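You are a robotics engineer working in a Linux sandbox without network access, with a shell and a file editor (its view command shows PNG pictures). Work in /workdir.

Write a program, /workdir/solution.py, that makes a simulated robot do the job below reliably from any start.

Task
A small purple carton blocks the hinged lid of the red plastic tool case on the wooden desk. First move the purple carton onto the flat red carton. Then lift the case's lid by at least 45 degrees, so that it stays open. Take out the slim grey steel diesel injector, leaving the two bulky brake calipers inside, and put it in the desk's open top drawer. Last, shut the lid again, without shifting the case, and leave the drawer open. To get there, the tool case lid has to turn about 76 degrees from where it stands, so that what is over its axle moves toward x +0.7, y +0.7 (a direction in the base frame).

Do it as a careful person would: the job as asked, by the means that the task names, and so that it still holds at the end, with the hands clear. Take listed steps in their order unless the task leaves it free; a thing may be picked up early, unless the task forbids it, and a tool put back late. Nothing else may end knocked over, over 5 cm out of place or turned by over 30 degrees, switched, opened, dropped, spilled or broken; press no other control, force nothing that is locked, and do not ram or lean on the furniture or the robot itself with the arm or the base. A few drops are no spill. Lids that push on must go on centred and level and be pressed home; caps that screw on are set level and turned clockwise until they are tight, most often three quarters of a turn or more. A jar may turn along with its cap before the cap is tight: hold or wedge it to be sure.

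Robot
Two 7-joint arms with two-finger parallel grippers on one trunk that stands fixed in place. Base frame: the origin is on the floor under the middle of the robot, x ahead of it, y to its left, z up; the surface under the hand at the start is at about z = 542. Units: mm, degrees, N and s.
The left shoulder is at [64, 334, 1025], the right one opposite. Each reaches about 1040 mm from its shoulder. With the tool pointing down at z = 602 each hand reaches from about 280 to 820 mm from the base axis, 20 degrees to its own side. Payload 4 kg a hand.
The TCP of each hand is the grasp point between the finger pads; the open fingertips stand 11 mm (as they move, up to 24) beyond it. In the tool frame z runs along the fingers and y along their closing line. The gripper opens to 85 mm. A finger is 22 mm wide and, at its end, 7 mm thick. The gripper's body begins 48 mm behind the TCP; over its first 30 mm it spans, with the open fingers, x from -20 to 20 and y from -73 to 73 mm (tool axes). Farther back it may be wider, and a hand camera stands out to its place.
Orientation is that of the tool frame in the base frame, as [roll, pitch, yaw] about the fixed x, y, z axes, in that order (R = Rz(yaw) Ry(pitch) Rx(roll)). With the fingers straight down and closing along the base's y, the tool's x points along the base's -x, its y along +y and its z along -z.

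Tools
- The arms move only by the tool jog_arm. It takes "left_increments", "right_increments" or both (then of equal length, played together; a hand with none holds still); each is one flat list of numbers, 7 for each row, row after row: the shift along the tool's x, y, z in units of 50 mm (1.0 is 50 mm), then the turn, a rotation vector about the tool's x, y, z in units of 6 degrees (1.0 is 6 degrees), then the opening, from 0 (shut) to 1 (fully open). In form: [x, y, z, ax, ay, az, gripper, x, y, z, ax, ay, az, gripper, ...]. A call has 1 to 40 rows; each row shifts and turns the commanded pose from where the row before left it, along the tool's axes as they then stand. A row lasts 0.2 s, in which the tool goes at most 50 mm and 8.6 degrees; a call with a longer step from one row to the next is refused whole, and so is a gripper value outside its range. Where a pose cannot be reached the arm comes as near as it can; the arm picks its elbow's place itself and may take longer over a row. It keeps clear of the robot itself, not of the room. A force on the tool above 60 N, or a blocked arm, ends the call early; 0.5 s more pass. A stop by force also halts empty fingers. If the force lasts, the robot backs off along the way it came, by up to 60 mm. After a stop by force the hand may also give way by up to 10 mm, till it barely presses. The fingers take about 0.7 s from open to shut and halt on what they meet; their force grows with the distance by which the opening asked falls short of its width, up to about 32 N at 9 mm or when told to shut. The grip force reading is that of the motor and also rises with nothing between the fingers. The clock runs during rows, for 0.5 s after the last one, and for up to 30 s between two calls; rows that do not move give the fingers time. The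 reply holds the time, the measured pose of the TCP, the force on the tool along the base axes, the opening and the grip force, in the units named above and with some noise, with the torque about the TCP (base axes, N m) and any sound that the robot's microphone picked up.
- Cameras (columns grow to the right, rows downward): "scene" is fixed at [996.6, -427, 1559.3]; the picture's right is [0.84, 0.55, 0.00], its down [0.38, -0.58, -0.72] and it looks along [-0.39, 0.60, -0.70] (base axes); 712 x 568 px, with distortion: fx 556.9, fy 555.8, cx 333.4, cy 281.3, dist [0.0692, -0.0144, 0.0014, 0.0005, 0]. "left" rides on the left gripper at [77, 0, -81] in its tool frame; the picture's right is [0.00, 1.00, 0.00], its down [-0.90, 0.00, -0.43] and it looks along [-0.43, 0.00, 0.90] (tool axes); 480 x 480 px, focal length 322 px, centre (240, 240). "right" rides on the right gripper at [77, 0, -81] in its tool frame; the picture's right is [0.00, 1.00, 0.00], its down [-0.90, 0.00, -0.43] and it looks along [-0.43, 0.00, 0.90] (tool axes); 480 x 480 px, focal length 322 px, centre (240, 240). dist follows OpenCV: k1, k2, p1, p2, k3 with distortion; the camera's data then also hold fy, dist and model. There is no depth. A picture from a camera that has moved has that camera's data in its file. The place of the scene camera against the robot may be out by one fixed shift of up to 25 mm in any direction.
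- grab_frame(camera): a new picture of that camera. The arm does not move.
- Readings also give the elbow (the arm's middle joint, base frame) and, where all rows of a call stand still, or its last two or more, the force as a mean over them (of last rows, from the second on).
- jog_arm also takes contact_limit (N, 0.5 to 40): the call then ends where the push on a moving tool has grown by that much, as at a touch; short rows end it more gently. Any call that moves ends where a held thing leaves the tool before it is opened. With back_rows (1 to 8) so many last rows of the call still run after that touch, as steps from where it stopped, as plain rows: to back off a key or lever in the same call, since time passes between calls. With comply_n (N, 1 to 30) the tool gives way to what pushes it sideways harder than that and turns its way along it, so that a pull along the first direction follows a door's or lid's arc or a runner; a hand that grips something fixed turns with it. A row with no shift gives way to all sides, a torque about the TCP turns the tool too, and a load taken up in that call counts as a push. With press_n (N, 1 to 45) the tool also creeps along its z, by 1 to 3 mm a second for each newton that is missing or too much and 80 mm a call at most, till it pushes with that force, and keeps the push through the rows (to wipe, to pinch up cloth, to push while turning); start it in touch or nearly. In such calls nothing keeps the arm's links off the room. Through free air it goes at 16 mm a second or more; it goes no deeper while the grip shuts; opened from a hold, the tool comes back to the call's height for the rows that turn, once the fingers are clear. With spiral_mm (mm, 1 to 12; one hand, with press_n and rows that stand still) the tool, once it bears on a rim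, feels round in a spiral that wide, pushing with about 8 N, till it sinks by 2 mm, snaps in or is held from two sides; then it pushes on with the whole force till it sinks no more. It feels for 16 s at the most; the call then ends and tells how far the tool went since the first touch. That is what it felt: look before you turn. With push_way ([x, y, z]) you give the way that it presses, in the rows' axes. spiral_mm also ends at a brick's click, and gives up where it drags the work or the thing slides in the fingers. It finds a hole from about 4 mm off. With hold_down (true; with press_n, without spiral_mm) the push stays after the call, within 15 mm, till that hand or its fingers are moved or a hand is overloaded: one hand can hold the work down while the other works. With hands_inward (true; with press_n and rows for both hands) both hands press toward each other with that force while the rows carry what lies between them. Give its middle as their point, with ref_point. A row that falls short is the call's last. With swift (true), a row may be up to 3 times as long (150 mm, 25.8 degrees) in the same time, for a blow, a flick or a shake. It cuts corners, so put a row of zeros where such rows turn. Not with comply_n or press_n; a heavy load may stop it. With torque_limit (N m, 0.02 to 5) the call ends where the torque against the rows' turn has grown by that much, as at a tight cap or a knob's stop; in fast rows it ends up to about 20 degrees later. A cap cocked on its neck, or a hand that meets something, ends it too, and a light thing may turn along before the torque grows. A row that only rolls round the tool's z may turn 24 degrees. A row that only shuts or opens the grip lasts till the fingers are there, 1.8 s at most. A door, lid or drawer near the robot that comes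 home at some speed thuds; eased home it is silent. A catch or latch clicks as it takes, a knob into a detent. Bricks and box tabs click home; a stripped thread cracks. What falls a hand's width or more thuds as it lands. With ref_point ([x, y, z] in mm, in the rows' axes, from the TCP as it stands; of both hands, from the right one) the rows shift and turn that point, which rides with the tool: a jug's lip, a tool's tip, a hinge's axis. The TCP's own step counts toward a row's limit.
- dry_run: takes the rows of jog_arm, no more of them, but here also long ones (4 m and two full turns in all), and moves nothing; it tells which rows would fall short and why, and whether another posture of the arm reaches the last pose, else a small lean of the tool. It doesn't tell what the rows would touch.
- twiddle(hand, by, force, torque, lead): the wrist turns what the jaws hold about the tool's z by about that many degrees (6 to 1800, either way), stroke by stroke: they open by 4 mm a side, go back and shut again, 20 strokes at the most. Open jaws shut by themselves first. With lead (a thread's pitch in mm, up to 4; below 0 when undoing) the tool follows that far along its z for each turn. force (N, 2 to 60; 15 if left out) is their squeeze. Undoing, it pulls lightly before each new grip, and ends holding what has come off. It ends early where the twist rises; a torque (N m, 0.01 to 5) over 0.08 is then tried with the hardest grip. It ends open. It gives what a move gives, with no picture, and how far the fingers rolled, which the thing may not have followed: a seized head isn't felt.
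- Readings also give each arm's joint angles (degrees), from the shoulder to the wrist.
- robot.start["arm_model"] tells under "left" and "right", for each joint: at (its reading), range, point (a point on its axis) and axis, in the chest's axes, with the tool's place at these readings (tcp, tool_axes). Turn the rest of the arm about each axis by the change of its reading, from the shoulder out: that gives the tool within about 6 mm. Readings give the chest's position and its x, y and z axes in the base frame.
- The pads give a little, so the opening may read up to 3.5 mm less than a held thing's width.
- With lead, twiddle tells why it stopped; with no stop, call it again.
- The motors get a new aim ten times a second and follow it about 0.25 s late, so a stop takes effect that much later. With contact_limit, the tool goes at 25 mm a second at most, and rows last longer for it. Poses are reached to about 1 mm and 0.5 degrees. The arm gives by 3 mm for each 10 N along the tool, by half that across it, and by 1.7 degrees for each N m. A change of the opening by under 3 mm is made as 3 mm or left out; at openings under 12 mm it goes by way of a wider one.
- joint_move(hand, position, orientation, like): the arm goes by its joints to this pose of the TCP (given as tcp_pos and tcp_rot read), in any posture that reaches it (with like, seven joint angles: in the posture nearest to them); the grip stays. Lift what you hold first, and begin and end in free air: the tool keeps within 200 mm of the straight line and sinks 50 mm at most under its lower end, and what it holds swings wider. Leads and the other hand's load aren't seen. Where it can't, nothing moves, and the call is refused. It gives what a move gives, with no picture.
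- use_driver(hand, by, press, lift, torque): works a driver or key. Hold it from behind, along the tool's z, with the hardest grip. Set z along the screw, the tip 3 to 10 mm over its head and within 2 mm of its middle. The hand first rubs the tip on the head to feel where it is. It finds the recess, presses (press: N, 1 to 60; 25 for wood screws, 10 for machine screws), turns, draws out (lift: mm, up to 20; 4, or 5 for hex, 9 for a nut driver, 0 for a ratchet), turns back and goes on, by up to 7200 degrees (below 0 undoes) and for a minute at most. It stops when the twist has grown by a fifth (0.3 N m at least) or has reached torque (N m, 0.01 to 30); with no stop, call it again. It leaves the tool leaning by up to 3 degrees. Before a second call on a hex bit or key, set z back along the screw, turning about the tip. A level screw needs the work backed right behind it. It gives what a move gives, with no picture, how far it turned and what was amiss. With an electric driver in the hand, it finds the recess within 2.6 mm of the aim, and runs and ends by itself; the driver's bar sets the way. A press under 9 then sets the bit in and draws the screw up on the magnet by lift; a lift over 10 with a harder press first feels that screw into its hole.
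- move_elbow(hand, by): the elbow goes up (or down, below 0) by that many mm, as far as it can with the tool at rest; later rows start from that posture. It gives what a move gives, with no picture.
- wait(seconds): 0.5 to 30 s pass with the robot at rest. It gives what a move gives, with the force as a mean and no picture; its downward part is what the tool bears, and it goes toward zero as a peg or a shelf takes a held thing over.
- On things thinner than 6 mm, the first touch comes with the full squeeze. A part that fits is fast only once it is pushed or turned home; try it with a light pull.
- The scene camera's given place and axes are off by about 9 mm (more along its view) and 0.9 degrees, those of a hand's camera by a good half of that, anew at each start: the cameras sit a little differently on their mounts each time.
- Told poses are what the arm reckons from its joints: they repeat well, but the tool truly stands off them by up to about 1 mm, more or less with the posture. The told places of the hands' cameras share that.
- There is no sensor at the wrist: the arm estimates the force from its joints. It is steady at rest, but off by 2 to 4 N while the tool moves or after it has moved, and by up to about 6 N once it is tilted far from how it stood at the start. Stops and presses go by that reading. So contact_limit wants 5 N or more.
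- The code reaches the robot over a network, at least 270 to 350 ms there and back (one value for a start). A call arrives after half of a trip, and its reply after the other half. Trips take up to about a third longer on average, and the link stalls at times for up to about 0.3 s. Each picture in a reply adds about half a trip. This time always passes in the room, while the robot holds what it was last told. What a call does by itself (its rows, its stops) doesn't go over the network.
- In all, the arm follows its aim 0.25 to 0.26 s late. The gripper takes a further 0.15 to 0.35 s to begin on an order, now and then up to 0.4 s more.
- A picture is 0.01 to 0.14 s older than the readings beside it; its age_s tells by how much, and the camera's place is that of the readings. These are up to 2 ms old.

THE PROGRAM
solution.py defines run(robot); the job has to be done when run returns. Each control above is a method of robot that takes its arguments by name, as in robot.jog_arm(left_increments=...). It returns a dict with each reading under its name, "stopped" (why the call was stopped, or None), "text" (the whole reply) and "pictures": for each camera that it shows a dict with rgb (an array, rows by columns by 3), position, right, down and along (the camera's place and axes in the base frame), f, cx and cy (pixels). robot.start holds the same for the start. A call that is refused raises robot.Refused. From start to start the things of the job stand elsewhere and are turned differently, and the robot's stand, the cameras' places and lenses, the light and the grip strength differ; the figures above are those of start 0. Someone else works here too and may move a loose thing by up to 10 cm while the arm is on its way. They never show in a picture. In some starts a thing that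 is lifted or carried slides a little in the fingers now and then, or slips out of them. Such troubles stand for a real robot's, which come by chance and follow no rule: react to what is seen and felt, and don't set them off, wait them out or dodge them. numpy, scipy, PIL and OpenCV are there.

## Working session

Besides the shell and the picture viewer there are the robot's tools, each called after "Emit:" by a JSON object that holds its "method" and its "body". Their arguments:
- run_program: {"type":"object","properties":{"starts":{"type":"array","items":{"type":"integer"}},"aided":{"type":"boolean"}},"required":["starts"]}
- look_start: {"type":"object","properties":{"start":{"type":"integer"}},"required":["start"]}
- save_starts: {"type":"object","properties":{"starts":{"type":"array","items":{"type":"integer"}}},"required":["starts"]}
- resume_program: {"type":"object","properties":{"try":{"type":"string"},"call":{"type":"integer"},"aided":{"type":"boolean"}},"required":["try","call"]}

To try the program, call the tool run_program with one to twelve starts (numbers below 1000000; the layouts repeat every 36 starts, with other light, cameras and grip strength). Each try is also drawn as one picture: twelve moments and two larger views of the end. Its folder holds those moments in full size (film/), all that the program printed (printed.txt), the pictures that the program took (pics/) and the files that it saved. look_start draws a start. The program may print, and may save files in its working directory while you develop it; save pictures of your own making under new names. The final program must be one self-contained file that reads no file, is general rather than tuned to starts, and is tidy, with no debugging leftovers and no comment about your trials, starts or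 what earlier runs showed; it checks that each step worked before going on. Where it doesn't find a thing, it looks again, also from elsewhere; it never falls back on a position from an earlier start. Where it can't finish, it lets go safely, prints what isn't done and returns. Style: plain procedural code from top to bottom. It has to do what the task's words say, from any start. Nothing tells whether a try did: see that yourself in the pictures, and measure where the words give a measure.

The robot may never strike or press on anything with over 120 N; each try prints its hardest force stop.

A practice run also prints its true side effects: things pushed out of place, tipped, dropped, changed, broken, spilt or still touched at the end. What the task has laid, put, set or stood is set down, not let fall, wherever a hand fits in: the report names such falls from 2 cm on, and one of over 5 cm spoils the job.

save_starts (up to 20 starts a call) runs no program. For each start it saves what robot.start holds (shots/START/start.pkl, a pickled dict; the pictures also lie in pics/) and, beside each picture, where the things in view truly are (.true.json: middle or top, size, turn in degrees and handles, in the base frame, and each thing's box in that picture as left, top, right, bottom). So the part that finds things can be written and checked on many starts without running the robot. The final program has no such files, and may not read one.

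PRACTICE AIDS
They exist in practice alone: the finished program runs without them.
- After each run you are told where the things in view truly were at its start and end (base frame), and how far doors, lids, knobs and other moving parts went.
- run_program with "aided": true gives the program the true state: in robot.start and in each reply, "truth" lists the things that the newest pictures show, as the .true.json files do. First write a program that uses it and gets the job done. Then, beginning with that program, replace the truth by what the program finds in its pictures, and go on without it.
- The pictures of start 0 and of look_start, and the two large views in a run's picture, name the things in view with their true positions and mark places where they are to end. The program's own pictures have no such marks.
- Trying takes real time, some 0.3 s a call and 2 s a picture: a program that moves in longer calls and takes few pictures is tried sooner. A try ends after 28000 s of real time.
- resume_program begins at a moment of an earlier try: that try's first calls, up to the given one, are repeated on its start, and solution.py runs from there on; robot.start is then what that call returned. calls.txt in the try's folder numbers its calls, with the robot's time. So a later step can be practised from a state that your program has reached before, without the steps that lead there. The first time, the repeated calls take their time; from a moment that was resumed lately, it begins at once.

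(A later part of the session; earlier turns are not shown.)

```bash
    hand, (gate, hover, grasp, lifted) = plan.hand, plan.poses
    begin(job, plan, WIDE)
    move(job, hand, [hover], step=20.0)
    if (same_place(job.purple, see_purple(job, picture(job, hand)), 8.0)
            and not move(job, hand, [grasp], step=5.0, contact_limit=8.0)
            and same_place(job.purple, see_purple(job, picture(job, hand)), 10.0)):
        set_grip(job, hand, PURPLE_SIZE[1] - 4.5)
        if holds(job, hand, 45.0, 58.0):
            move(job, hand, [lifted], step=15.0)
        if holds(job, hand, 45.0, 58.0):
            return True
    set_grip(job, hand, WIDE)
    move(job, hand, [gate], step=20.0)
    return False


def place_carton(job, pick):
    """Carry the held carton to its spot, following the red carton if that is moved, and set it down."""
    hand, spots, foot = pick.hand, pick.spots, foot_of(job.purple)
    for _ in range(5):
        ways = carton_deliveries(job, hand, pose_now(job, hand), pick.poses[2], foot, spots)
        plan = best(job, ways, 70.0, ("purple",), joints_now(job, hand))
        if plan is None:
            raise Unfinished("the red carton is out of reach")
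        _, raised, lookout, above, down, away = plan.poses
        move(job, hand, [raised, lookout], step=25.0)
        if not holds(job, hand, 45.0, 58.0):
            break
        if len(spots) == 1:
            job.red = see_red(job, picture(job, hand)) or job.red
            spots = [top_of(job.red)]
            if np.linalg.norm(spots[0] - plan.spot) > 8.0:
                continue
        move(job, hand, [above], step=20.0)
        picture(job, hand)
        move(job, hand, [shifted(down, 15)], step=15.0)
        touched = feel(job, hand, shifted(down, -10))
        picture(job, hand)
        if touched:
            set_grip(job, hand, 70.0)
            move(job, hand, [away], step=20.0)
            job.purple = plan.spot + job.purple[2][2] * UP, turn(UP, bearing(down[1][:, 1]) + 90), job.purple[2]
            return
    set_grip(job, hand, WIDE)
    move(job, hand, [shifted(pose_now(job, hand), 40, 50)])


def move_carton(job):
    for _ in range(10):
        job.purple = locate(job, see_purple, "purple carton", job.purple)
        job.red = locate(job, see_red, "flat red carton", job.red)
        if np.linalg.norm(foot_of(job.purple) - top_of(job.red)) < 20.0:
            return
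        plan = plan_carton(job)
        calibrate(job, plan.hand)
        if pick_carton(job, plan):
            place_carton(job, plan)
    raise Unfinished("the purple carton does not stay on the red carton")


# ---------------------------------------------------------------- the lid

def hook_pose(job, hook, angle, gap, below=0.0):
    """The open hand, rolled on its side, with its lower fingertip at the lip of the lid at this angle.

    The tip stands `gap` off the lid's front and `below` under the lip.
    """
    part = np.clip(angle / LID_OPEN, 0, 1)
    tilt, lean = (np.interp(part, (0, 1), ends) for ends in (hook.tilts, hook.leans))
    roll = 90.0 if hook.leans[1] < 0 else -90.0
    axes = tool_axes(bearing(job.case[1][:, 0]), tilt) @ turn(UP, roll) @ turn(Y, abs(lean))
    lid = lid_pose(job.case, angle)
    corners = np.array([(x, np.sign(roll) * -WIDE / 2, fingertip_reach(WIDE)) for x in (-11, 11)])
    corners[:, 1] = -np.sign(axes[2, 1]) * WIDE / 2
    tip = max(corners @ axes.T, key=lambda corner: corner @ lid[1][:, 0])
    return placed(lid, (-CASE_DEPTH - gap, hook.along, LIP_UNDERSIDE - below)) - tip, axes


def hooks(job):
    """Ways to hold a fingertip under the lip, each with its cost and hand."""
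    for hand, low, high, lean, part, along in product(
            HANDS, (45, 55, 62), (52, 62, 70), (-50, -35, -20, -5, 10, 25), (1.0, 0.3), (0.0, 25.0)):
        cost = change_cost(job, hand) + (62 - low) / 2 + abs(high - 62) / 2 + abs(lean + 10) / 4 + along / 4 - part
        clear = LIP_LENGTH / np.tan(np.radians(low)) + 3.0
        yield cost, hand, SimpleNamespace(tilts=(low, high), leans=(part * lean, lean), along=along, clear=clear)


def open_lid(job):
    for gap, angle in ((5.0, LID_OPEN), (3.0, LID_OPEN + 3), (1.5, LID_OPEN)):
        options = []
        for cost, hand, hook in hooks(job):
            outside = hook_pose(job, hook, 0, 22.0, hook.clear)
            leave = hook_pose(job, hook, angle, 22.0, 25.0)
            poses = [shifted(outside, 50, 20), outside, hook_pose(job, hook, 0, gap, hook.clear)]
            poses += [hook_pose(job, hook, a, gap) for a in np.linspace(0, angle, 6)] + [shifted(leave, 0, 50)]
            options.append(option(cost, hand, poses, hook=hook))
        plan = best(job, options, WIDE, ("lid",))
        if plan is None:
            raise Unfinished("the lid is out of reach")
        hand, hook = plan.hand, plan.hook
        calibrate(job, hand)
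        begin(job, plan, WIDE)
        move(job, hand, [hook_pose(job, hook, 0, 22.0, hook.clear)], step=15.0)
        picture(job, hand)
        feel(job, hand, hook_pose(job, hook, 0, gap, hook.clear))
        move(job, hand, [hook_pose(job, hook, 4.0, gap)], step=2.0)
        for start, end in zip(np.linspace(4, angle, 5), np.linspace(4, angle, 5)[1:]):
            arc = [hook_pose(job, hook, a, np.interp(a, (40, 70), (gap, gap + 3))) for a in np.linspace(start, end, 7)[1:]]
            move(job, hand, arc)
        job.lid = angle
        move(job, hand, [hook_pose(job, hook, angle, 22.0, 25.0), plan.poses[-1]], step=15.0)
        measure_lid(job)
        if job.lid > 60.0:
            return
    raise Unfinished("the lid does not stay open")


def lower_lid(job, press):
    """Draw the lid forward by a fingertip pressed on its edge, then let its lip ride down on that finger."""
    top, options = job.lid, []
    for cost, hand, hook in hooks(job):
        near = hook_pose(job, hook, top, 22.0, 14.0)
        outside = hook_pose(job, hook, 0, 22.0, hook.clear)
        poses = [shifted(near, 10, 60), near] + [hook_pose(job, hook, a, 5.0) for a in np.linspace(top + 1, 0, 6)]
        options.append(option(cost, hand, poses + [outside, shifted(outside, 50, 20)], hook=hook))
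    plan = best(job, options, WIDE, ("lid",))
    if plan is None:
        raise Unfinished("the open lid is out of reach")
    hand, hook = plan.hand, plan.hook
    begin(job, plan, WIDE)
    move(job, hand, [plan.poses[1]], step=20.0)
    move(job, hand, [hook_pose(job, hook, top, 10.0, 4.0), hook_pose(job, hook, top + 1, 7.0),
                     hook_pose(job, hook, top + 1, -press)], step=3.0)
    stages = np.linspace(top + 1, 6.0, 5)
    for start, end in zip(stages, stages[1:]):
        move(job, hand, [hook_pose(job, hook, a, np.interp(a, (42, 56), (5.0, -press))) for a in np.linspace(start, end, 9)[1:]])
    move(job, hand, [hook_pose(job, hook, 0, 5.0, hook.clear)], step=3.0)
    move(job, hand, plan.poses[-2:], step=15.0)
    measure_lid(job)


def press_lid(job):
    """Press the lid home over its catch. True if its top then lies at the height of a shut lid."""
    spot, options = placed(job.case, (35 - CASE_DEPTH, 0, LID_THICKNESS)), []
    for hand, off, tilt in product(HANDS, range(-75, 31, 15), range(10, 61, 10)):
        axes = tool_axes(bearing(job.case[1][:, 0]) + off, tilt)
        shut = spot - axes @ (-11, 0, fingertip_reach(0)), axes
        options.append(option(change_cost(job, hand) + tilt / 3 + abs(off) / 20, hand, [shifted(shut, 60, 20), shut]))
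    plan = best(job, options, 0.0, ("lid",))
    if plan is None:
        raise Unfinished("the lid's top is out of reach")
    hand, (gate, shut) = plan.hand, plan.poses
    begin(job, plan, 0.0)
    move(job, hand, [shifted(shut, 25)], step=15.0)
    for force in (10.0, 22.0, 40.0):
        touched = feel(job, hand, shifted(shut, -6 - force / 2), force)
        home = touched and abs(pose_now(job, hand)[0][2] - shut[0][2]) < 3.0
        if home:
            break
    move(job, hand, [gate], step=15.0)
    return home


def shut_lid(job):
    measure_lid(job)
    for press in (4.0, 6.0, 8.0, 10.0):
        if job.lid > 6.0:
            lower_lid(job, press)
        if job.lid <= 6.0 and press_lid(job):
            job.lid = 0.0
            return
    raise Unfinished("the lid does not shut")


# ---------------------------------------------------------------- the injector

def injector_grasps(job, centre):
    options = []
    for hand, heading, tilt, higher in product(HANDS, range(0, 360, 15), range(0, 61, 10), (8.0, 18.0)):
        grasp = centre + higher * UP, tool_axes(heading, tilt)
        lift = max(HINGE_HEIGHT + 20 + INJECTOR_LENGTH / 2 - centre[2], 30)
        poses = [shifted(grasp, 45, 70), shifted(grasp, 15, 40), grasp, shifted(grasp, lift)]
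        off = wrapped(heading - bearing(centre - shoulder(job, hand)))
        options.append(option(change_cost(job, hand) + abs(tilt - 20) / 2 + abs(off) / 10 + higher / 2, hand, poses))
    return options


def drawer_deliveries(job, hand, start, grasp, foot, room):
    options = []
    for (spot, free), swing in product(room, range(-165, 180, 15)):
        down = set_down_pose(grasp, foot, spot, swing)
        height = start[0][2] - down[0][2]
        above = shifted(down, height - 40 * -down[1][2, 2], 40)
        poses = [start, above, shifted(down, 70, 30), shifted(down, 15), down, shifted(down, 15, 40), above]
        options.append(option(abs(swing) / 10 + max(55 - free, 0), hand, poses, spot=spot))
    return options


def move_injector(job):
    middle = placed(job.case, (-CASE_DEPTH / 2 - 10, 0, -20))
    room = see_drawer_room(job, look_at(job, placed(job.desk, (-90, -235, DRAWER_FLOOR)), 450.0, tuple(job.mounts), 10.0))
    for _ in range(4):
        views = [look_at(job, middle, 330.0, tuple(job.mounts), slant, aside) for slant, aside in ((25.0, -30.0), (45.0, 20.0))]
        job.calipers = see_calipers(job, views)
        centre, _ = see_injector(job, views)
        foot = centre - INJECTOR_LENGTH / 2 * UP
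        for plan in workable(job, injector_grasps(job, centre), 55.0):
            way = best(job, drawer_deliveries(job, plan.hand, plan.poses[3], plan.poses[2], foot, room), 50.0, (), plan.last)
            if way:
                break
        else:
            raise Unfinished("the injector is out of reach")
        hand, (gate, hover, grasp, lifted) = plan.hand, plan.poses
        calibrate(job, hand)
        begin(job, plan, 55.0)
        picture(job, hand)
        move(job, hand, [hover], step=20.0)
        picture(job, hand)
        if move(job, hand, [grasp], step=5.0, contact_limit=8.0) or np.linalg.norm(see_injector(job, [picture(job, hand)])[0] - centre) > 6:
            move(job, hand, [gate])
            continue
        set_grip(job, hand, 0.0)
        move(job, hand, [lifted], step=15.0)
        picture(job, hand)
        move(job, hand, way.poses[1:4], step=25.0)
        picture(job, hand)
        feel(job, hand, shifted(way.poses[4], -10))
        set_grip(job, hand, 50.0)
        move(job, hand, way.poses[5:], step=20.0)
        for aside in (-30, 20):
            look_at(job, way.spot, 400.0, tuple(job.mounts), 10.0, aside)
        return


# ---------------------------------------------------------------- the job

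def run(robot):
    start = robot.start
    job = SimpleNamespace(
        robot=robot, now=start, chest=(np.array(start["chest position"]), np.array(start["chest axes"]).T),
        arms={hand: {key: np.array(value) for key, value in start["arm_model"][hand].items()} for hand in HANDS},
        opening=dict.fromkeys(HANDS, WIDE), resting=set(), mounts={},
        desk=None, drawer_out=None, case=None, lid=0.0, purple=None, red=None, calipers=[])
    try:
        survey(job)
        calibrate(job, "right")
        move_carton(job)
        open_lid(job)
        try:
            move_injector(job)
        except Unfinished as reason:
            print("NOT DONE", reason)
        shut_lid(job)
        measure_lid(job)
        for hand in HANDS:
            rest(job, hand)
    except (Unfinished, robot.Refused) as reason:
        print("NOT DONE", reason)
E
cat > fake.py <<'E'
"""Kinematic stand-in robot to test planning offline."""
import sys,time,copy,numpy as np,importlib,types
from dev import load,truth
from scipy.spatial.transform import Rotation as Rot
def build(stub='src/p2_stub.py'):
    m=types.ModuleType('m');exec(compile(''.join(open(f).read() for f in ['src/p0_head.py','src/p1_motion.py',stub,'src/p3_task.py']),'all','exec'),m.__dict__);return m
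class Fake:
    class Refused(Exception):pass
    def __init__(s,m,n,rng=None,inj=None):
        s.m=m;s.start=load(n);s.th=copy.deepcopy(truth(n));s.r=dict(s.start);s.log=[];s.held=None
        s.job=types.SimpleNamespace(chest=(np.array(s.start["chest position"]),np.eye(3)),arms={h:{k:np.array(v) for k,v in s.start['arm_model'][h].items()} for h in m.HANDS})
        l=s.th['tool case lid'];s.case=(np.array(l['pivot']),m.turn(m.UP,m.bearing(l['axis'])-90))
        s.th['diesel injector']={'name':'diesel injector','centre':m.placed(s.case,inj if inj is not None else (-195,30,-14))}
        s.start['truth']=list(s.th.values())
    def setq(s,h,q):
        p,R=s.m.arm_state(s.job,h,q)[0];s.r=dict(s.r);s.r.update({h+'_joint angles':q,h+'_tcp_pos':p,h+'_tcp_rot':Rot.from_matrix(R).as_euler('xyz',degrees=True),'stopped':None})
        if s.held and s.held[0]==h:
            t=s.th[s.held[1]];t['centre']=p+R@s.held[2];t['yaw']=s.m.bearing(R[:,1])+90
    def joint_move(s,hand,position,orientation,like): s.setq(hand,np.array(like));return s.r
    def grab_frame(s,camera): return {'pictures':{camera:{}},'truth':list(s.th.values())}
    def jog_arm(s,contact_limit=None,**kw):
        (k,v),=kw.items();h=k.split('_')[0];q=np.array(s.r[h+'_joint angles']);p,R=s.m.arm_state(s.job,h,q)[0];m=s.m
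        lo,hi=m.JOINT_LOW,m.JOINT_HIGH;m.JOINT_LOW,m.JOINT_HIGH=s.job.arms[h]['range'].T
        try:
          for r in np.reshape(v,(-1,7)):
            p=p+R@r[:3]*50;R=R@m.turn(r[3:6],6.);q=m.solve(s.job,h,q,(p,R))
            if q is None: raise s.Refused('FAKE: fell short in '+sys._getframe(3).f_code.co_name)
        finally: m.JOINT_LOW,m.JOINT_HIGH=lo,hi
        s.setq(h,q);w=r[6]*85;s.r[h+'_opening']=w;s.r[h+'_finger_force']=0;s.held=None
        for n,wd in (('box of stem seals',50),('diesel injector',22)):
            if w<wd and np.linalg.norm(s.th[n]['centre']-p)<30:
                s.held=(h,n,R.T@(s.th[n]['centre']-p));s.r[h+'_opening']=wd;s.r[h+'_finger_force']=10
        names=[sys._getframe(i).f_code.co_name for i in (2,3,4)]
        if 'open_lid' in names:s.th['tool case lid']['now']=76.
        if 'lower_lid' in names:s.th['tool case lid']['now']=2.
        if 'feel' in names and 'open_lid' not in names:
            s.setq(h,m.solve(s.job,h,q,(p+[0,0,10],R)));s.r['stopped']='touch'
        return s.r
if __name__=='__main__':
    m=build();b=m.begin
    def begin(job,plan,o):
        n=sys._getframe(1).f_code.co_name
        if n not in('look_at','calibrate'):
            R=plan.poses[0][1];print(n[:6],plan.hand[0],(plan.hook.tilts,plan.hook.leans[1],int(plan.hook.along)) if hasattr(plan,'hook') else (round(m.wrapped(m.bearing(R[:,1])+90-m.bearing(job.case[1][:,0]))),round(np.degrees(np.arccos(-R[2,2])))),end='|')
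        b(job,plan,o)
    m.begin=begin
    for n in map(int,sys.argv[1:]):
        t=time.time();print(n,end=' ');m.run(Fake(m,n));print(' %.0fs'%(time.time()-t))
E
export OMP_NUM_THREADS=1 OPENBLAS_NUM_THREADS=1; (python3 fake.py $(seq 0 17) >/tmp/a 2>&1 & python3 fake.py $(seq 18 35) > /tmp/b 2>&1; wait); cat /tmp/a /tmp/b | tr -d ' '
```

```text
0NOTDONEtheleftarmhasnofreeway
0s
1NOTDONEthepurplecartonisoutofreach
0s
2pick_cr(-30,30)|open_lr((62,62),-20,0)|move_ir(-15,20)|lower_r((62,62),-5,0)|press_r(0,10)|2s
3pick_cr(-30,50)|open_lr((62,70),-20,0)|move_ir(-30,30)|lower_r((62,70),-20,0)|press_r(0,30)|2s
4pick_cr(-89,30)|open_lr((62,62),-20,0)|move_ir(-15,20)|lower_r((62,62),-5,0)|press_r(0,10)|2s
5NOTDONEthepurplecartonisoutofreach
0s
6pick_cr(-61,20)|open_lr((62,62),-20,0)|move_ir(-30,30)|lower_r((62,62),-5,0)|press_r(0,10)|3s
7NOTDONEthepurplecartonisoutofreach
0s
8pick_cr(-33,40)|open_lr((62,62),-20,0)|move_ir(-15,20)|lower_r((62,62),-20,0)|press_r(0,20)|2s
9NOTDONEtheleftarmhasnofreeway
0s
10pick_cr(-86,20)|open_lr((62,62),-5,0)|move_ir(-15,20)|lower_r((62,62),-5,0)|press_r(0,10)|NOTDONEtherightarmhasnofreeway
3s
11NOTDONEthepurplecartonisoutofreach
0s
12pick_cr(-49,40)|open_lr((62,62),-20,0)|move_ir(-15,20)|lower_r((62,62),-20,0)|press_r(0,20)|2s
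13NOTDONEthepurplecartonisoutofreach
1s
14NOTDONEtheleftarmhasnofreeway
0s
15pick_cr(20,70)|open_ll((62,70),-35,25)|NOTDONEtheleftarmhasnofreeway
lower_l((62,62),-35,0)|press_l(-60,30)|2s
16pick_cr(-14,30)|open_lr((62,70),-20,0)|move_ir(-30,30)|lower_r((62,70),-20,0)|press_r(0,30)|2s
17NOTDONEtheleftarmhasnofreeway
0s
18pick_cr(13,40)|open_lr((62,70),-20,0)|move_ir(-15,30)|lower_r((62,70),-20,0)|press_r(0,30)|2s
19pick_cr(-56,70)|open_lr((62,70),-20,0)|move_ir(-15,30)|lower_r((62,70),-20,0)|press_r(-15,30)|2s
20NOTDONEthepurplecartonisoutofreach
0s
21NOTDONEthepurplecartonisoutofreach
0s
22pick_cr(2,70)|open_ll((62,62),-50,0)|NOTDONEtheleftarmhasnofreeway
lower_l((62,62),-50,0)|press_l(-60,40)|2s
23NOTDONEthepurplecartonisoutofreach
0s
24NOTDONEthepurplecartonisoutofreach
0s
25pick_cr(-64,70)|open_lr((62,62),-20,0)|move_ir(-15,20)|lower_r((62,62),-20,0)|press_r(0,20)|2s
26pick_cr(9,40)|open_lr((62,70),-20,0)|move_ir(-15,30)|lower_r((62,70),-20,0)|press_r(0,30)|2s
27pick_cr(-66,60)|open_lr((62,70),-20,0)|move_ir(-30,30)|lower_r((62,70),-20,0)|press_r(0,30)|2s
28NOTDONEthepurplecartonisoutofreach
1s
29NOTDONEtheleftarmhasnofreeway
0s
30pick_cr(-37,70)|open_lr((62,70),-20,0)|move_ir(-15,30)|lower_r((62,70),-20,0)|press_r(0,30)|2s
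31pick_cr(-53,20)|open_lr((62,62),-20,0)|move_ir(-15,20)|lower_r((62,62),-5,0)|press_r(0,10)|2s
32NOTDONEtheleftarmhasnofreeway
0s
33pick_cr(40,50)|open_lr((62,70),-20,0)|move_ir(-15,30)|lower_r((62,70),-20,0)|press_r(-15,30)|2s
34NOTDONEtheleftarmhasnofreeway
0s
35NOTDONEthepurplecartonisoutofreach
0s
```

```bash
cd /workdir && ls && cat src/p0_head.py src/p1_motion.py
```

```text
dev.py
exp
fake.py
mont.py
pics
runs
shots
show.py
solution.py
src
start0
"""Clear the tool case's lid, open it, put the injector in the drawer and shut the lid again.

Lengths are in mm and angles in degrees. A pose is a pair (position, axes as columns) in the base
frame; a box is a triple (centre, axes, half sizes).
"""
from itertools import product
from types import SimpleNamespace

import cv2
import numpy as np
from scipy.optimize import least_squares
from scipy.spatial.transform import Rotation

HANDS = ("right", "left")
X, Y, UP = np.eye(3)

# Robot.
UPPER_ARM, FOREARM, WRIST_TO_TCP = 420.8, 314.4, 309.5
JOINT_LOW = np.array([-168, -120, -168, 14, -168, -112, -168])
JOINT_HIGH = np.array([168, 120, 168, 141, 168, 112, 168])
WIDE = 85.0

# Desk. Its frame lies under the top's front left corner, x toward the wall and y to the left.
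DESK_TOP, DESK_DEPTH, DESK_WIDTH = 740.0, 515.0, 1100.0
DRAWER_FLOOR, DRAWER_RIM, DRAWER_FRONT_TOP = 542.0, 697.0, 712.0
DRAWER_LEFT, DRAWER_RIGHT = -47.0, -423.0

# Tool case. Its frame lies in the middle of the hinge, with the desk's sense of axes.
HINGE_HEIGHT, CASE_DEPTH, CASE_HALF_WIDTH, CASE_FLOOR = 799.0, 251.0, 150.0, 745.0
LID_THICKNESS, LIP_UNDERSIDE, LIP_LENGTH = 40.0, 22.0, 14.0
LID_TOP = HINGE_HEIGHT + LID_THICKNESS
LID_OPEN = 76.0

# Loose things.
PURPLE_SIZE, RED_SIZE = np.array([80.0, 50.0, 50.0]), np.array([100.0, 100.0, 35.0])
CALIPER_SIZE = np.array([120.0, 95.0, 74.0])
INJECTOR_LENGTH, INJECTOR_RADIUS = 80.0, 12.5


class Unfinished(Exception):
    """A step of the job cannot be completed."""


# ---------------------------------------------------------------- geometry

def unit(vector):
    return vector / np.linalg.norm(vector)


def turn(axis, angle):
    return cv2.Rodrigues(axis * np.radians(angle))[0]


def turn_between(first, second):
    """The rotation vector (radians, in the first axes) that leads to the second axes."""
    return Rotation.from_matrix(first.T @ second).as_rotvec()


def bearing(vector):
    return np.degrees(np.arctan2(vector[1], vector[0]))


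def wrapped(angle, period=360.0):
    return (angle + period / 2) % period - period / 2


def tool_axes(heading, tilt):
    """Fingers tilted from straight down toward the heading, with the camera on the upper side."""
    return turn(UP, heading) @ turn(Y, -tilt) @ turn(X, 180.0)


def shifted(pose, up=0.0, back=0.0):
    """A tool pose, raised and drawn back along its fingers."""
    return pose[0] + up * UP - back * pose[1][:, 2], pose[1]


def placed(pose, points):
    return pose[0] + np.asarray(points, float) @ pose[1].T


def local(pose, points):
    return (points - pose[0]) @ pose[1]


def box_in(pose, low, high):
    low, high = np.array(low, float), np.array(high, float)
    return placed(pose, (low + high) / 2), pose[1], (high - low) / 2


def stepped(poses, step, turn_step):
    """Poses at short intervals along the straight lines through the given ones."""
    result = [poses[0]]
    for (start, axes), (end, end_axes) in zip(poses, poses[1:]):
        rotation = np.degrees(turn_between(axes, end_axes))
        count = int(np.ceil(max(np.linalg.norm(end - start) / step, np.linalg.norm(rotation) / turn_step, 1)))
        for part in np.arange(1, count + 1) / count:
            result.append((start + part * (end - start), axes @ turn(rotation, part)))
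    return result


def lid_pose(case, angle):
    return case[0], case[1] @ turn(Y, angle)


# ---------------------------------------------------------------- what is in the way

def shell_boxes(pose, rim, bottom):
    """The four walls and the bottom of one half of the case."""
    low, high, side = min(rim, bottom), max(rim, bottom), CASE_HALF_WIDTH
    plate = sorted((bottom, bottom + 5 * np.sign(rim - bottom)))
    return [box_in(pose, (-CASE_DEPTH, -side, plate[0]), (0, side, plate[1])),
            box_in(pose, (-CASE_DEPTH, -side, low), (5 - CASE_DEPTH, side, high)),
            box_in(pose, (-6, -side, low), (0, side, high)),
            box_in(pose, (-CASE_DEPTH, -side, low), (0, 5 - side, high)),
            box_in(pose, (-CASE_DEPTH, side - 5, low), (0, side, high))]


def obstacles(job, without=()):
    """Boxes to keep out of, as stacked arrays; the parts named in `without` are left out."""
    desk, front, lid = job.desk, -job.drawer_out, lid_pose(job.case, job.lid)
    parts = {
        "desk": [box_in(desk, (0, -DESK_WIDTH, DRAWER_RIM), (DESK_DEPTH, 0, DESK_TOP))],
        "wall": [box_in(desk, (DESK_DEPTH - 20, -2000, 0), (900, 2000, 2500))],
        "shelves": [box_in(desk, (55, 50, 0), (DESK_DEPTH, 1500, 2500))],
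        "bottles": [box_in(desk, (20, -DESK_WIDTH, DESK_TOP), (DESK_DEPTH, -690, 1025))],
        "drawer": [box_in(desk, (front - 24, DRAWER_RIGHT - 30, 500), (front, DRAWER_LEFT + 30, DRAWER_FRONT_TOP)),
                   box_in(desk, (front, DRAWER_LEFT, 500), (200, DRAWER_LEFT + 20, DRAWER_RIM)),
                   box_in(desk, (front, DRAWER_RIGHT - 20, 500), (200, DRAWER_RIGHT, DRAWER_RIM))],
        "case": shell_boxes(job.case, 1, DESK_TOP - HINGE_HEIGHT)
                + [box_in(job.case, (-CASE_DEPTH - 47, -68, -22), (-CASE_DEPTH, 68, -7))],
        "lid": shell_boxes(lid, 1, LID_THICKNESS)
               + [box_in(lid, (-CASE_DEPTH - LIP_LENGTH, -45, LIP_UNDERSIDE), (-CASE_DEPTH, 45, LIP_UNDERSIDE + 6))],
        "calipers": job.calipers,
        "purple": [job.purple] if job.purple else [],
        "red": [job.red] if job.red else [],
    }
    boxes = [box for name, part in parts.items() if name not in without for box in part]
    return tuple(np.array(column) for column in zip(*boxes))


def clearance(centres, radii, boxes):
    """The smallest gap between any of the balls and any of the boxes."""
    middles, axes, halves = boxes
    outside = np.abs((centres - middles[:, None]) @ axes) - halves[:, None]
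    return (np.linalg.norm(np.maximum(outside, 0), axis=2) - radii).min()


def fingertip_reach(opening):
    """How far the fingertips stand beyond the TCP."""
    return 24.0 - 13.0 * (opening / WIDE) ** 2.5


def hand_balls(opening):
    """Centres (tool frame) and radii of balls that cover the gripper and its camera."""
    tip, pad = fingertip_reach(opening), opening / 2
    balls = [(0, 0, -70, 26), (0, 0, -112, 42), (0, 0, -165, 46), (77, 0, -95, 34)]
    for side in (-1, 1):
        balls += [(7, side * (pad + 3.5), tip - 4, 4.5), (-7, side * (pad + 3.5), tip - 4, 4.5),
                  (0, side * (pad + 5), tip - 18, 11), (0, side * (pad + 9), tip - 38, 13),
                  (0, side * (pad * 0.7 + 22), -42, 19), (0, side * (pad * 0.25 + 43), -65, 21),
                  (55, side * 28, -150, 28)]
    balls = np.array(balls, float)
    return balls[:, :3], balls[:, 3]


# ---------------------------------------------------------------- arm model and planning

def arm_state(job, hand, joints):
    """The tool's pose, and the joints' points and axes, at these joint angles."""
    model = job.arms[hand]
    offset, rotation = job.chest
    points, axes = [], []
    for point, axis, angle in zip(model["point"], model["axis"], joints - model["at"]):
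        points.append(offset + rotation @ point)
        axes.append(rotation @ axis)
        step = turn(axis, angle)
        offset, rotation = offset + rotation @ (point - step @ point), rotation @ step
    return (offset + rotation @ model["tcp"], rotation @ model["tool_axes"].T), np.array(points), np.array(axes)


def shoulder(job, hand):
    return placed(job.chest, job.arms[hand]["point"][1])


def solve(job, hand, joints, pose):
    """The nearest joint angles that reach the pose, or None if they lie out of range."""
    for _ in range(12):
        (position, axes), points, joint_axes = arm_state(job, hand, joints)
        error = np.r_[pose[0] - position, 300 * axes @ turn_between(axes, pose[1])]
        if np.linalg.norm(error) < 1.0:
            return joints if np.all((JOINT_LOW < joints) & (joints < JOINT_HIGH)) else None
        jacobian = np.vstack([np.cross(joint_axes, position - points).T, 300 * joint_axes.T])
        joints = joints + np.degrees(jacobian.T @ np.linalg.solve(jacobian @ jacobian.T + 100 * np.eye(6), error))
    return None


def twist_bend_twist(rotation):
    """Both sets of angles about z, y and z again that make up a rotation."""
    first = bearing(rotation[:, 2])
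    bend = np.degrees(np.arccos(np.clip(rotation[2, 2], -1, 1)))
    last = bearing((turn(Y, -bend) @ turn(UP, -first) @ rotation)[:, 0])
    return (first, bend, last), (wrapped(first + 180), -bend, wrapped(last + 180))


def mirrored(hand, angles):
    """Joint readings from angles counted about the axes of an arm that points straight up."""
    return np.array(angles) * ([1, 1, -1, 1, -1, 1, -1] if hand == "right" else [-1, 1, 1, 1, 1, 1, 1])


def posture(job, hand, pose, swivel):
    """Joint angles for a pose, with the elbow swung this far from straight up, or None."""
    to_wrist = shifted(pose, back=WRIST_TO_TCP)[0] - shoulder(job, hand)
    span = np.linalg.norm(to_wrist)
    if not UPPER_ARM - FOREARM < span < UPPER_ARM + FOREARM:
        return None
    elbow = np.degrees(np.arccos((span ** 2 - UPPER_ARM ** 2 - FOREARM ** 2) / (2 * UPPER_ARM * FOREARM)))
    lean = np.degrees(np.arccos(to_wrist[2] / span) - np.arcsin(FOREARM * np.sin(np.radians(elbow)) / span))
    upper = turn(to_wrist / span, swivel) @ turn(UP, bearing(to_wrist)) @ turn(Y, lean)
    wrist = (upper @ turn(Y, elbow)).T @ pose[1] @ turn(UP, 180.0)
    angles = [*min(twist_bend_twist(upper), key=lambda three: abs(three[2])), elbow,
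              *min(twist_bend_twist(wrist), key=lambda three: abs(three[0]) + abs(three[2]) / 2)]
    return solve(job, hand, mirrored(hand, angles), pose)


def rest_posture(job, hand):
    """Folded up high over its own shoulder, out of the other arm's way."""
    return mirrored(hand, [bearing(job.case[0] - shoulder(job, hand)), -15, 0, 70, 0, 95, 0]).astype(float)


def arm_clearance(job, hand, joints, opening, boxes):
    pose, points, _ = arm_state(job, hand, joints)
    centres, radii = hand_balls(opening)
    links = np.vstack([np.linspace(points[a], points[b], count) for a, b, count in ((1, 3, 9), (3, 5, 7), (5, 6, 3))])
    return clearance(np.vstack([placed(pose, centres), links]), np.r_[radii, [58] * 16, [46] * 3], boxes)


def rehearse(job, hand, joints, poses, opening, boxes):
    """Follow the poses in the model. The last joint angles, or None if the arm can't or would hit."""
    for pose in stepped(poses, 30.0, 8.0):
        joints = solve(job, hand, joints, pose)
        if joints is None or arm_clearance(job, hand, joints, opening, boxes) < 1.0:
            return None
    return joints


def route_to(job, hand, goal):
    """Postures that lead through free air to the goal posture, or None."""
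    boxes, start, rest = obstacles(job), joints_now(job, hand), rest_posture(job, hand)
    for stops in ([goal], [(start + goal + rest) / 3, goal], [(start + rest) / 2, (goal + rest) / 2, goal], [rest, goal]):
        way = np.vstack([np.linspace(a, b, 2 + int(np.abs(b - a).max() / 3)) for a, b in zip([start] + stops, stops)])
        gaps = [arm_clearance(job, hand, joints, job.opening[hand], boxes) for joints in way]
        if min(gaps) >= min(30.0, gaps[0] - 2, gaps[-1] - 2):
            return stops
    return None


def option(cost, hand, poses, **details):
    return SimpleNamespace(cost=cost, hand=hand, poses=poses, **details)


def workable(job, options, opening, without=(), joints=None):
    """Yield the options that the arm can follow, the easiest and roomiest first.

    They are followed from the given joint angles, or else from a posture chosen for their first pose.
    """
    boxes, (centres, radii) = obstacles(job, without), hand_balls(opening)
    ranked = []
    for plan in options:
        wrists = np.array([shifted(pose, back=WRIST_TO_TCP)[0] for pose in plan.poses])
        span = np.linalg.norm(wrists - shoulder(job, plan.hand), axis=1).max()
        if span > UPPER_ARM + FOREARM - 4:
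            continue
        balls = np.vstack([placed(pose, centres) for pose in plan.poses])
        gap = clearance(balls, np.tile(radii, len(plan.poses)), boxes)
        if gap >= 1.0:
            ranked.append((plan.cost + max(span - 690, 0) / 2 + 3 * max(12 - gap, 0), plan))
    for _, plan in sorted(ranked, key=lambda entry: entry[0])[:150]:
        for swivel in (0, 30, -30) if joints is None else (None,):
            plan.first = joints if swivel is None else posture(job, plan.hand, plan.poses[0], swivel)
            if plan.first is None:
                continue
            plan.last = rehearse(job, plan.hand, plan.first, plan.poses, opening, boxes)
            if plan.last is not None and (swivel is None or route_to(job, plan.hand, plan.first)):
                yield plan
                break


def best(job, options, opening, without=(), joints=None):
    return next(workable(job, options, opening, without, joints), None)


# ---------------------------------------------------------------- moving

def joints_now(job, hand):
    return np.array(job.now[hand + "_joint angles"], float)


def pose_now(job, hand):
    axes = Rotation.from_euler("xyz", job.now[hand + "_tcp_rot"], degrees=True).as_matrix()
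    return np.array(job.now[hand + "_tcp_pos"], float), axes


def send_rows(job, hand, rows, **limits):
    """Play rows of six numbers with the hand's present opening. True if they were cut short."""
    for first in range(0, len(rows), 40):
        flat = [float(number) for row in rows[first:first + 40] for number in (*row, job.opening[hand] / WIDE)]
        job.now = job.robot.jog_arm(**{hand + "_increments": flat}, **limits)
        if job.now["stopped"]:
            return True
    return False


def move(job, hand, poses, step=35.0, **limits):
    """Go in straight lines through the poses, `step` mm a row. True if the move was cut short."""
    way = stepped([pose_now(job, hand)] + list(poses), step, 7.0)
    rows = [np.r_[local(a, b[0]) / 50, np.degrees(turn_between(a[1], b[1])) / 6] for a, b in zip(way, way[1:])]
    return send_rows(job, hand, rows, **limits)


def feel(job, hand, pose, force=6.0):
    """Creep toward a pose. True if something was touched on the way."""
    return move(job, hand, [pose], step=1.5, contact_limit=force)


def set_grip(job, hand, opening):
    if opening != job.opening[hand]:
        job.opening[hand] = opening
        send_rows(job, hand, np.zeros((2, 6)))


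def travel(job, hand, goal):
    """Take the empty hand to a posture by its joints."""
    stops = route_to(job, hand, goal)
    if stops is None:
        raise Unfinished(f"the {hand} arm has no free way")
    for stop in stops:
        start = joints_now(job, hand)
        if np.abs(stop - start).max() < 1.0:
            continue
        for joints in np.linspace(start, stop, 2 + int(np.abs(stop - start)[:6].max() / 60))[1:]:
            position, axes = arm_state(job, hand, joints)[0]
            job.now = job.robot.joint_move(
                hand=hand, position=position.tolist(), like=joints.tolist(),
                orientation=Rotation.from_matrix(axes).as_euler("xyz", degrees=True).tolist())
            if job.now["stopped"]:
                raise Unfinished(f"the {hand} arm was stopped on its way")


def rest(job, hand):
    if hand not in job.resting:
        travel(job, hand, rest_posture(job, hand))
        job.resting.add(hand)


def begin(job, plan, opening):
    """Put the other arm away and bring the plan's hand to its first pose."""
    for hand in HANDS:
        if hand != plan.hand:
            rest(job, hand)
    job.resting.discard(plan.hand)
    travel(job, plan.hand, plan.first)
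    set_grip(job, plan.hand, opening)


def change_cost(job, hand):
    """What speaks against calling a resting arm to work."""
    return (10.0 if hand in job.resting else 0.0) + (0.0 if hand in job.mounts else 10.0)


def look_at(job, target, distance, hands=HANDS, slant=20.0, aside=0.0):
    """Take a hand picture of a point, from about this distance, slant and angle off the desk's front."""
    options = []
    for hand, off, view, scale in product(hands, range(-80, 61, 20), range(-10, 71, 10), (1.0, 1.25, 1.5)):
        axes = tool_axes(bearing(job.desk[1][:, 0]) + off, view + 17.0)
        position = target - axes @ ([76.0, 0.0, -81.0] + scale * distance * turn(Y, -17.0)[:, 2])
        cost = change_cost(job, hand) + abs(off - aside) / 3 + abs(view - slant) + 60 * (scale - 1)
        options.append(option(cost, hand, [(position, axes), shifted((position, axes), up=-25.0, back=-10.0)]))
    plan = best(job, options, WIDE)
    if plan is None:
        raise Unfinished("no hand camera can be brought into place")
    begin(job, plan, WIDE)
    return picture(job, plan.hand)
```

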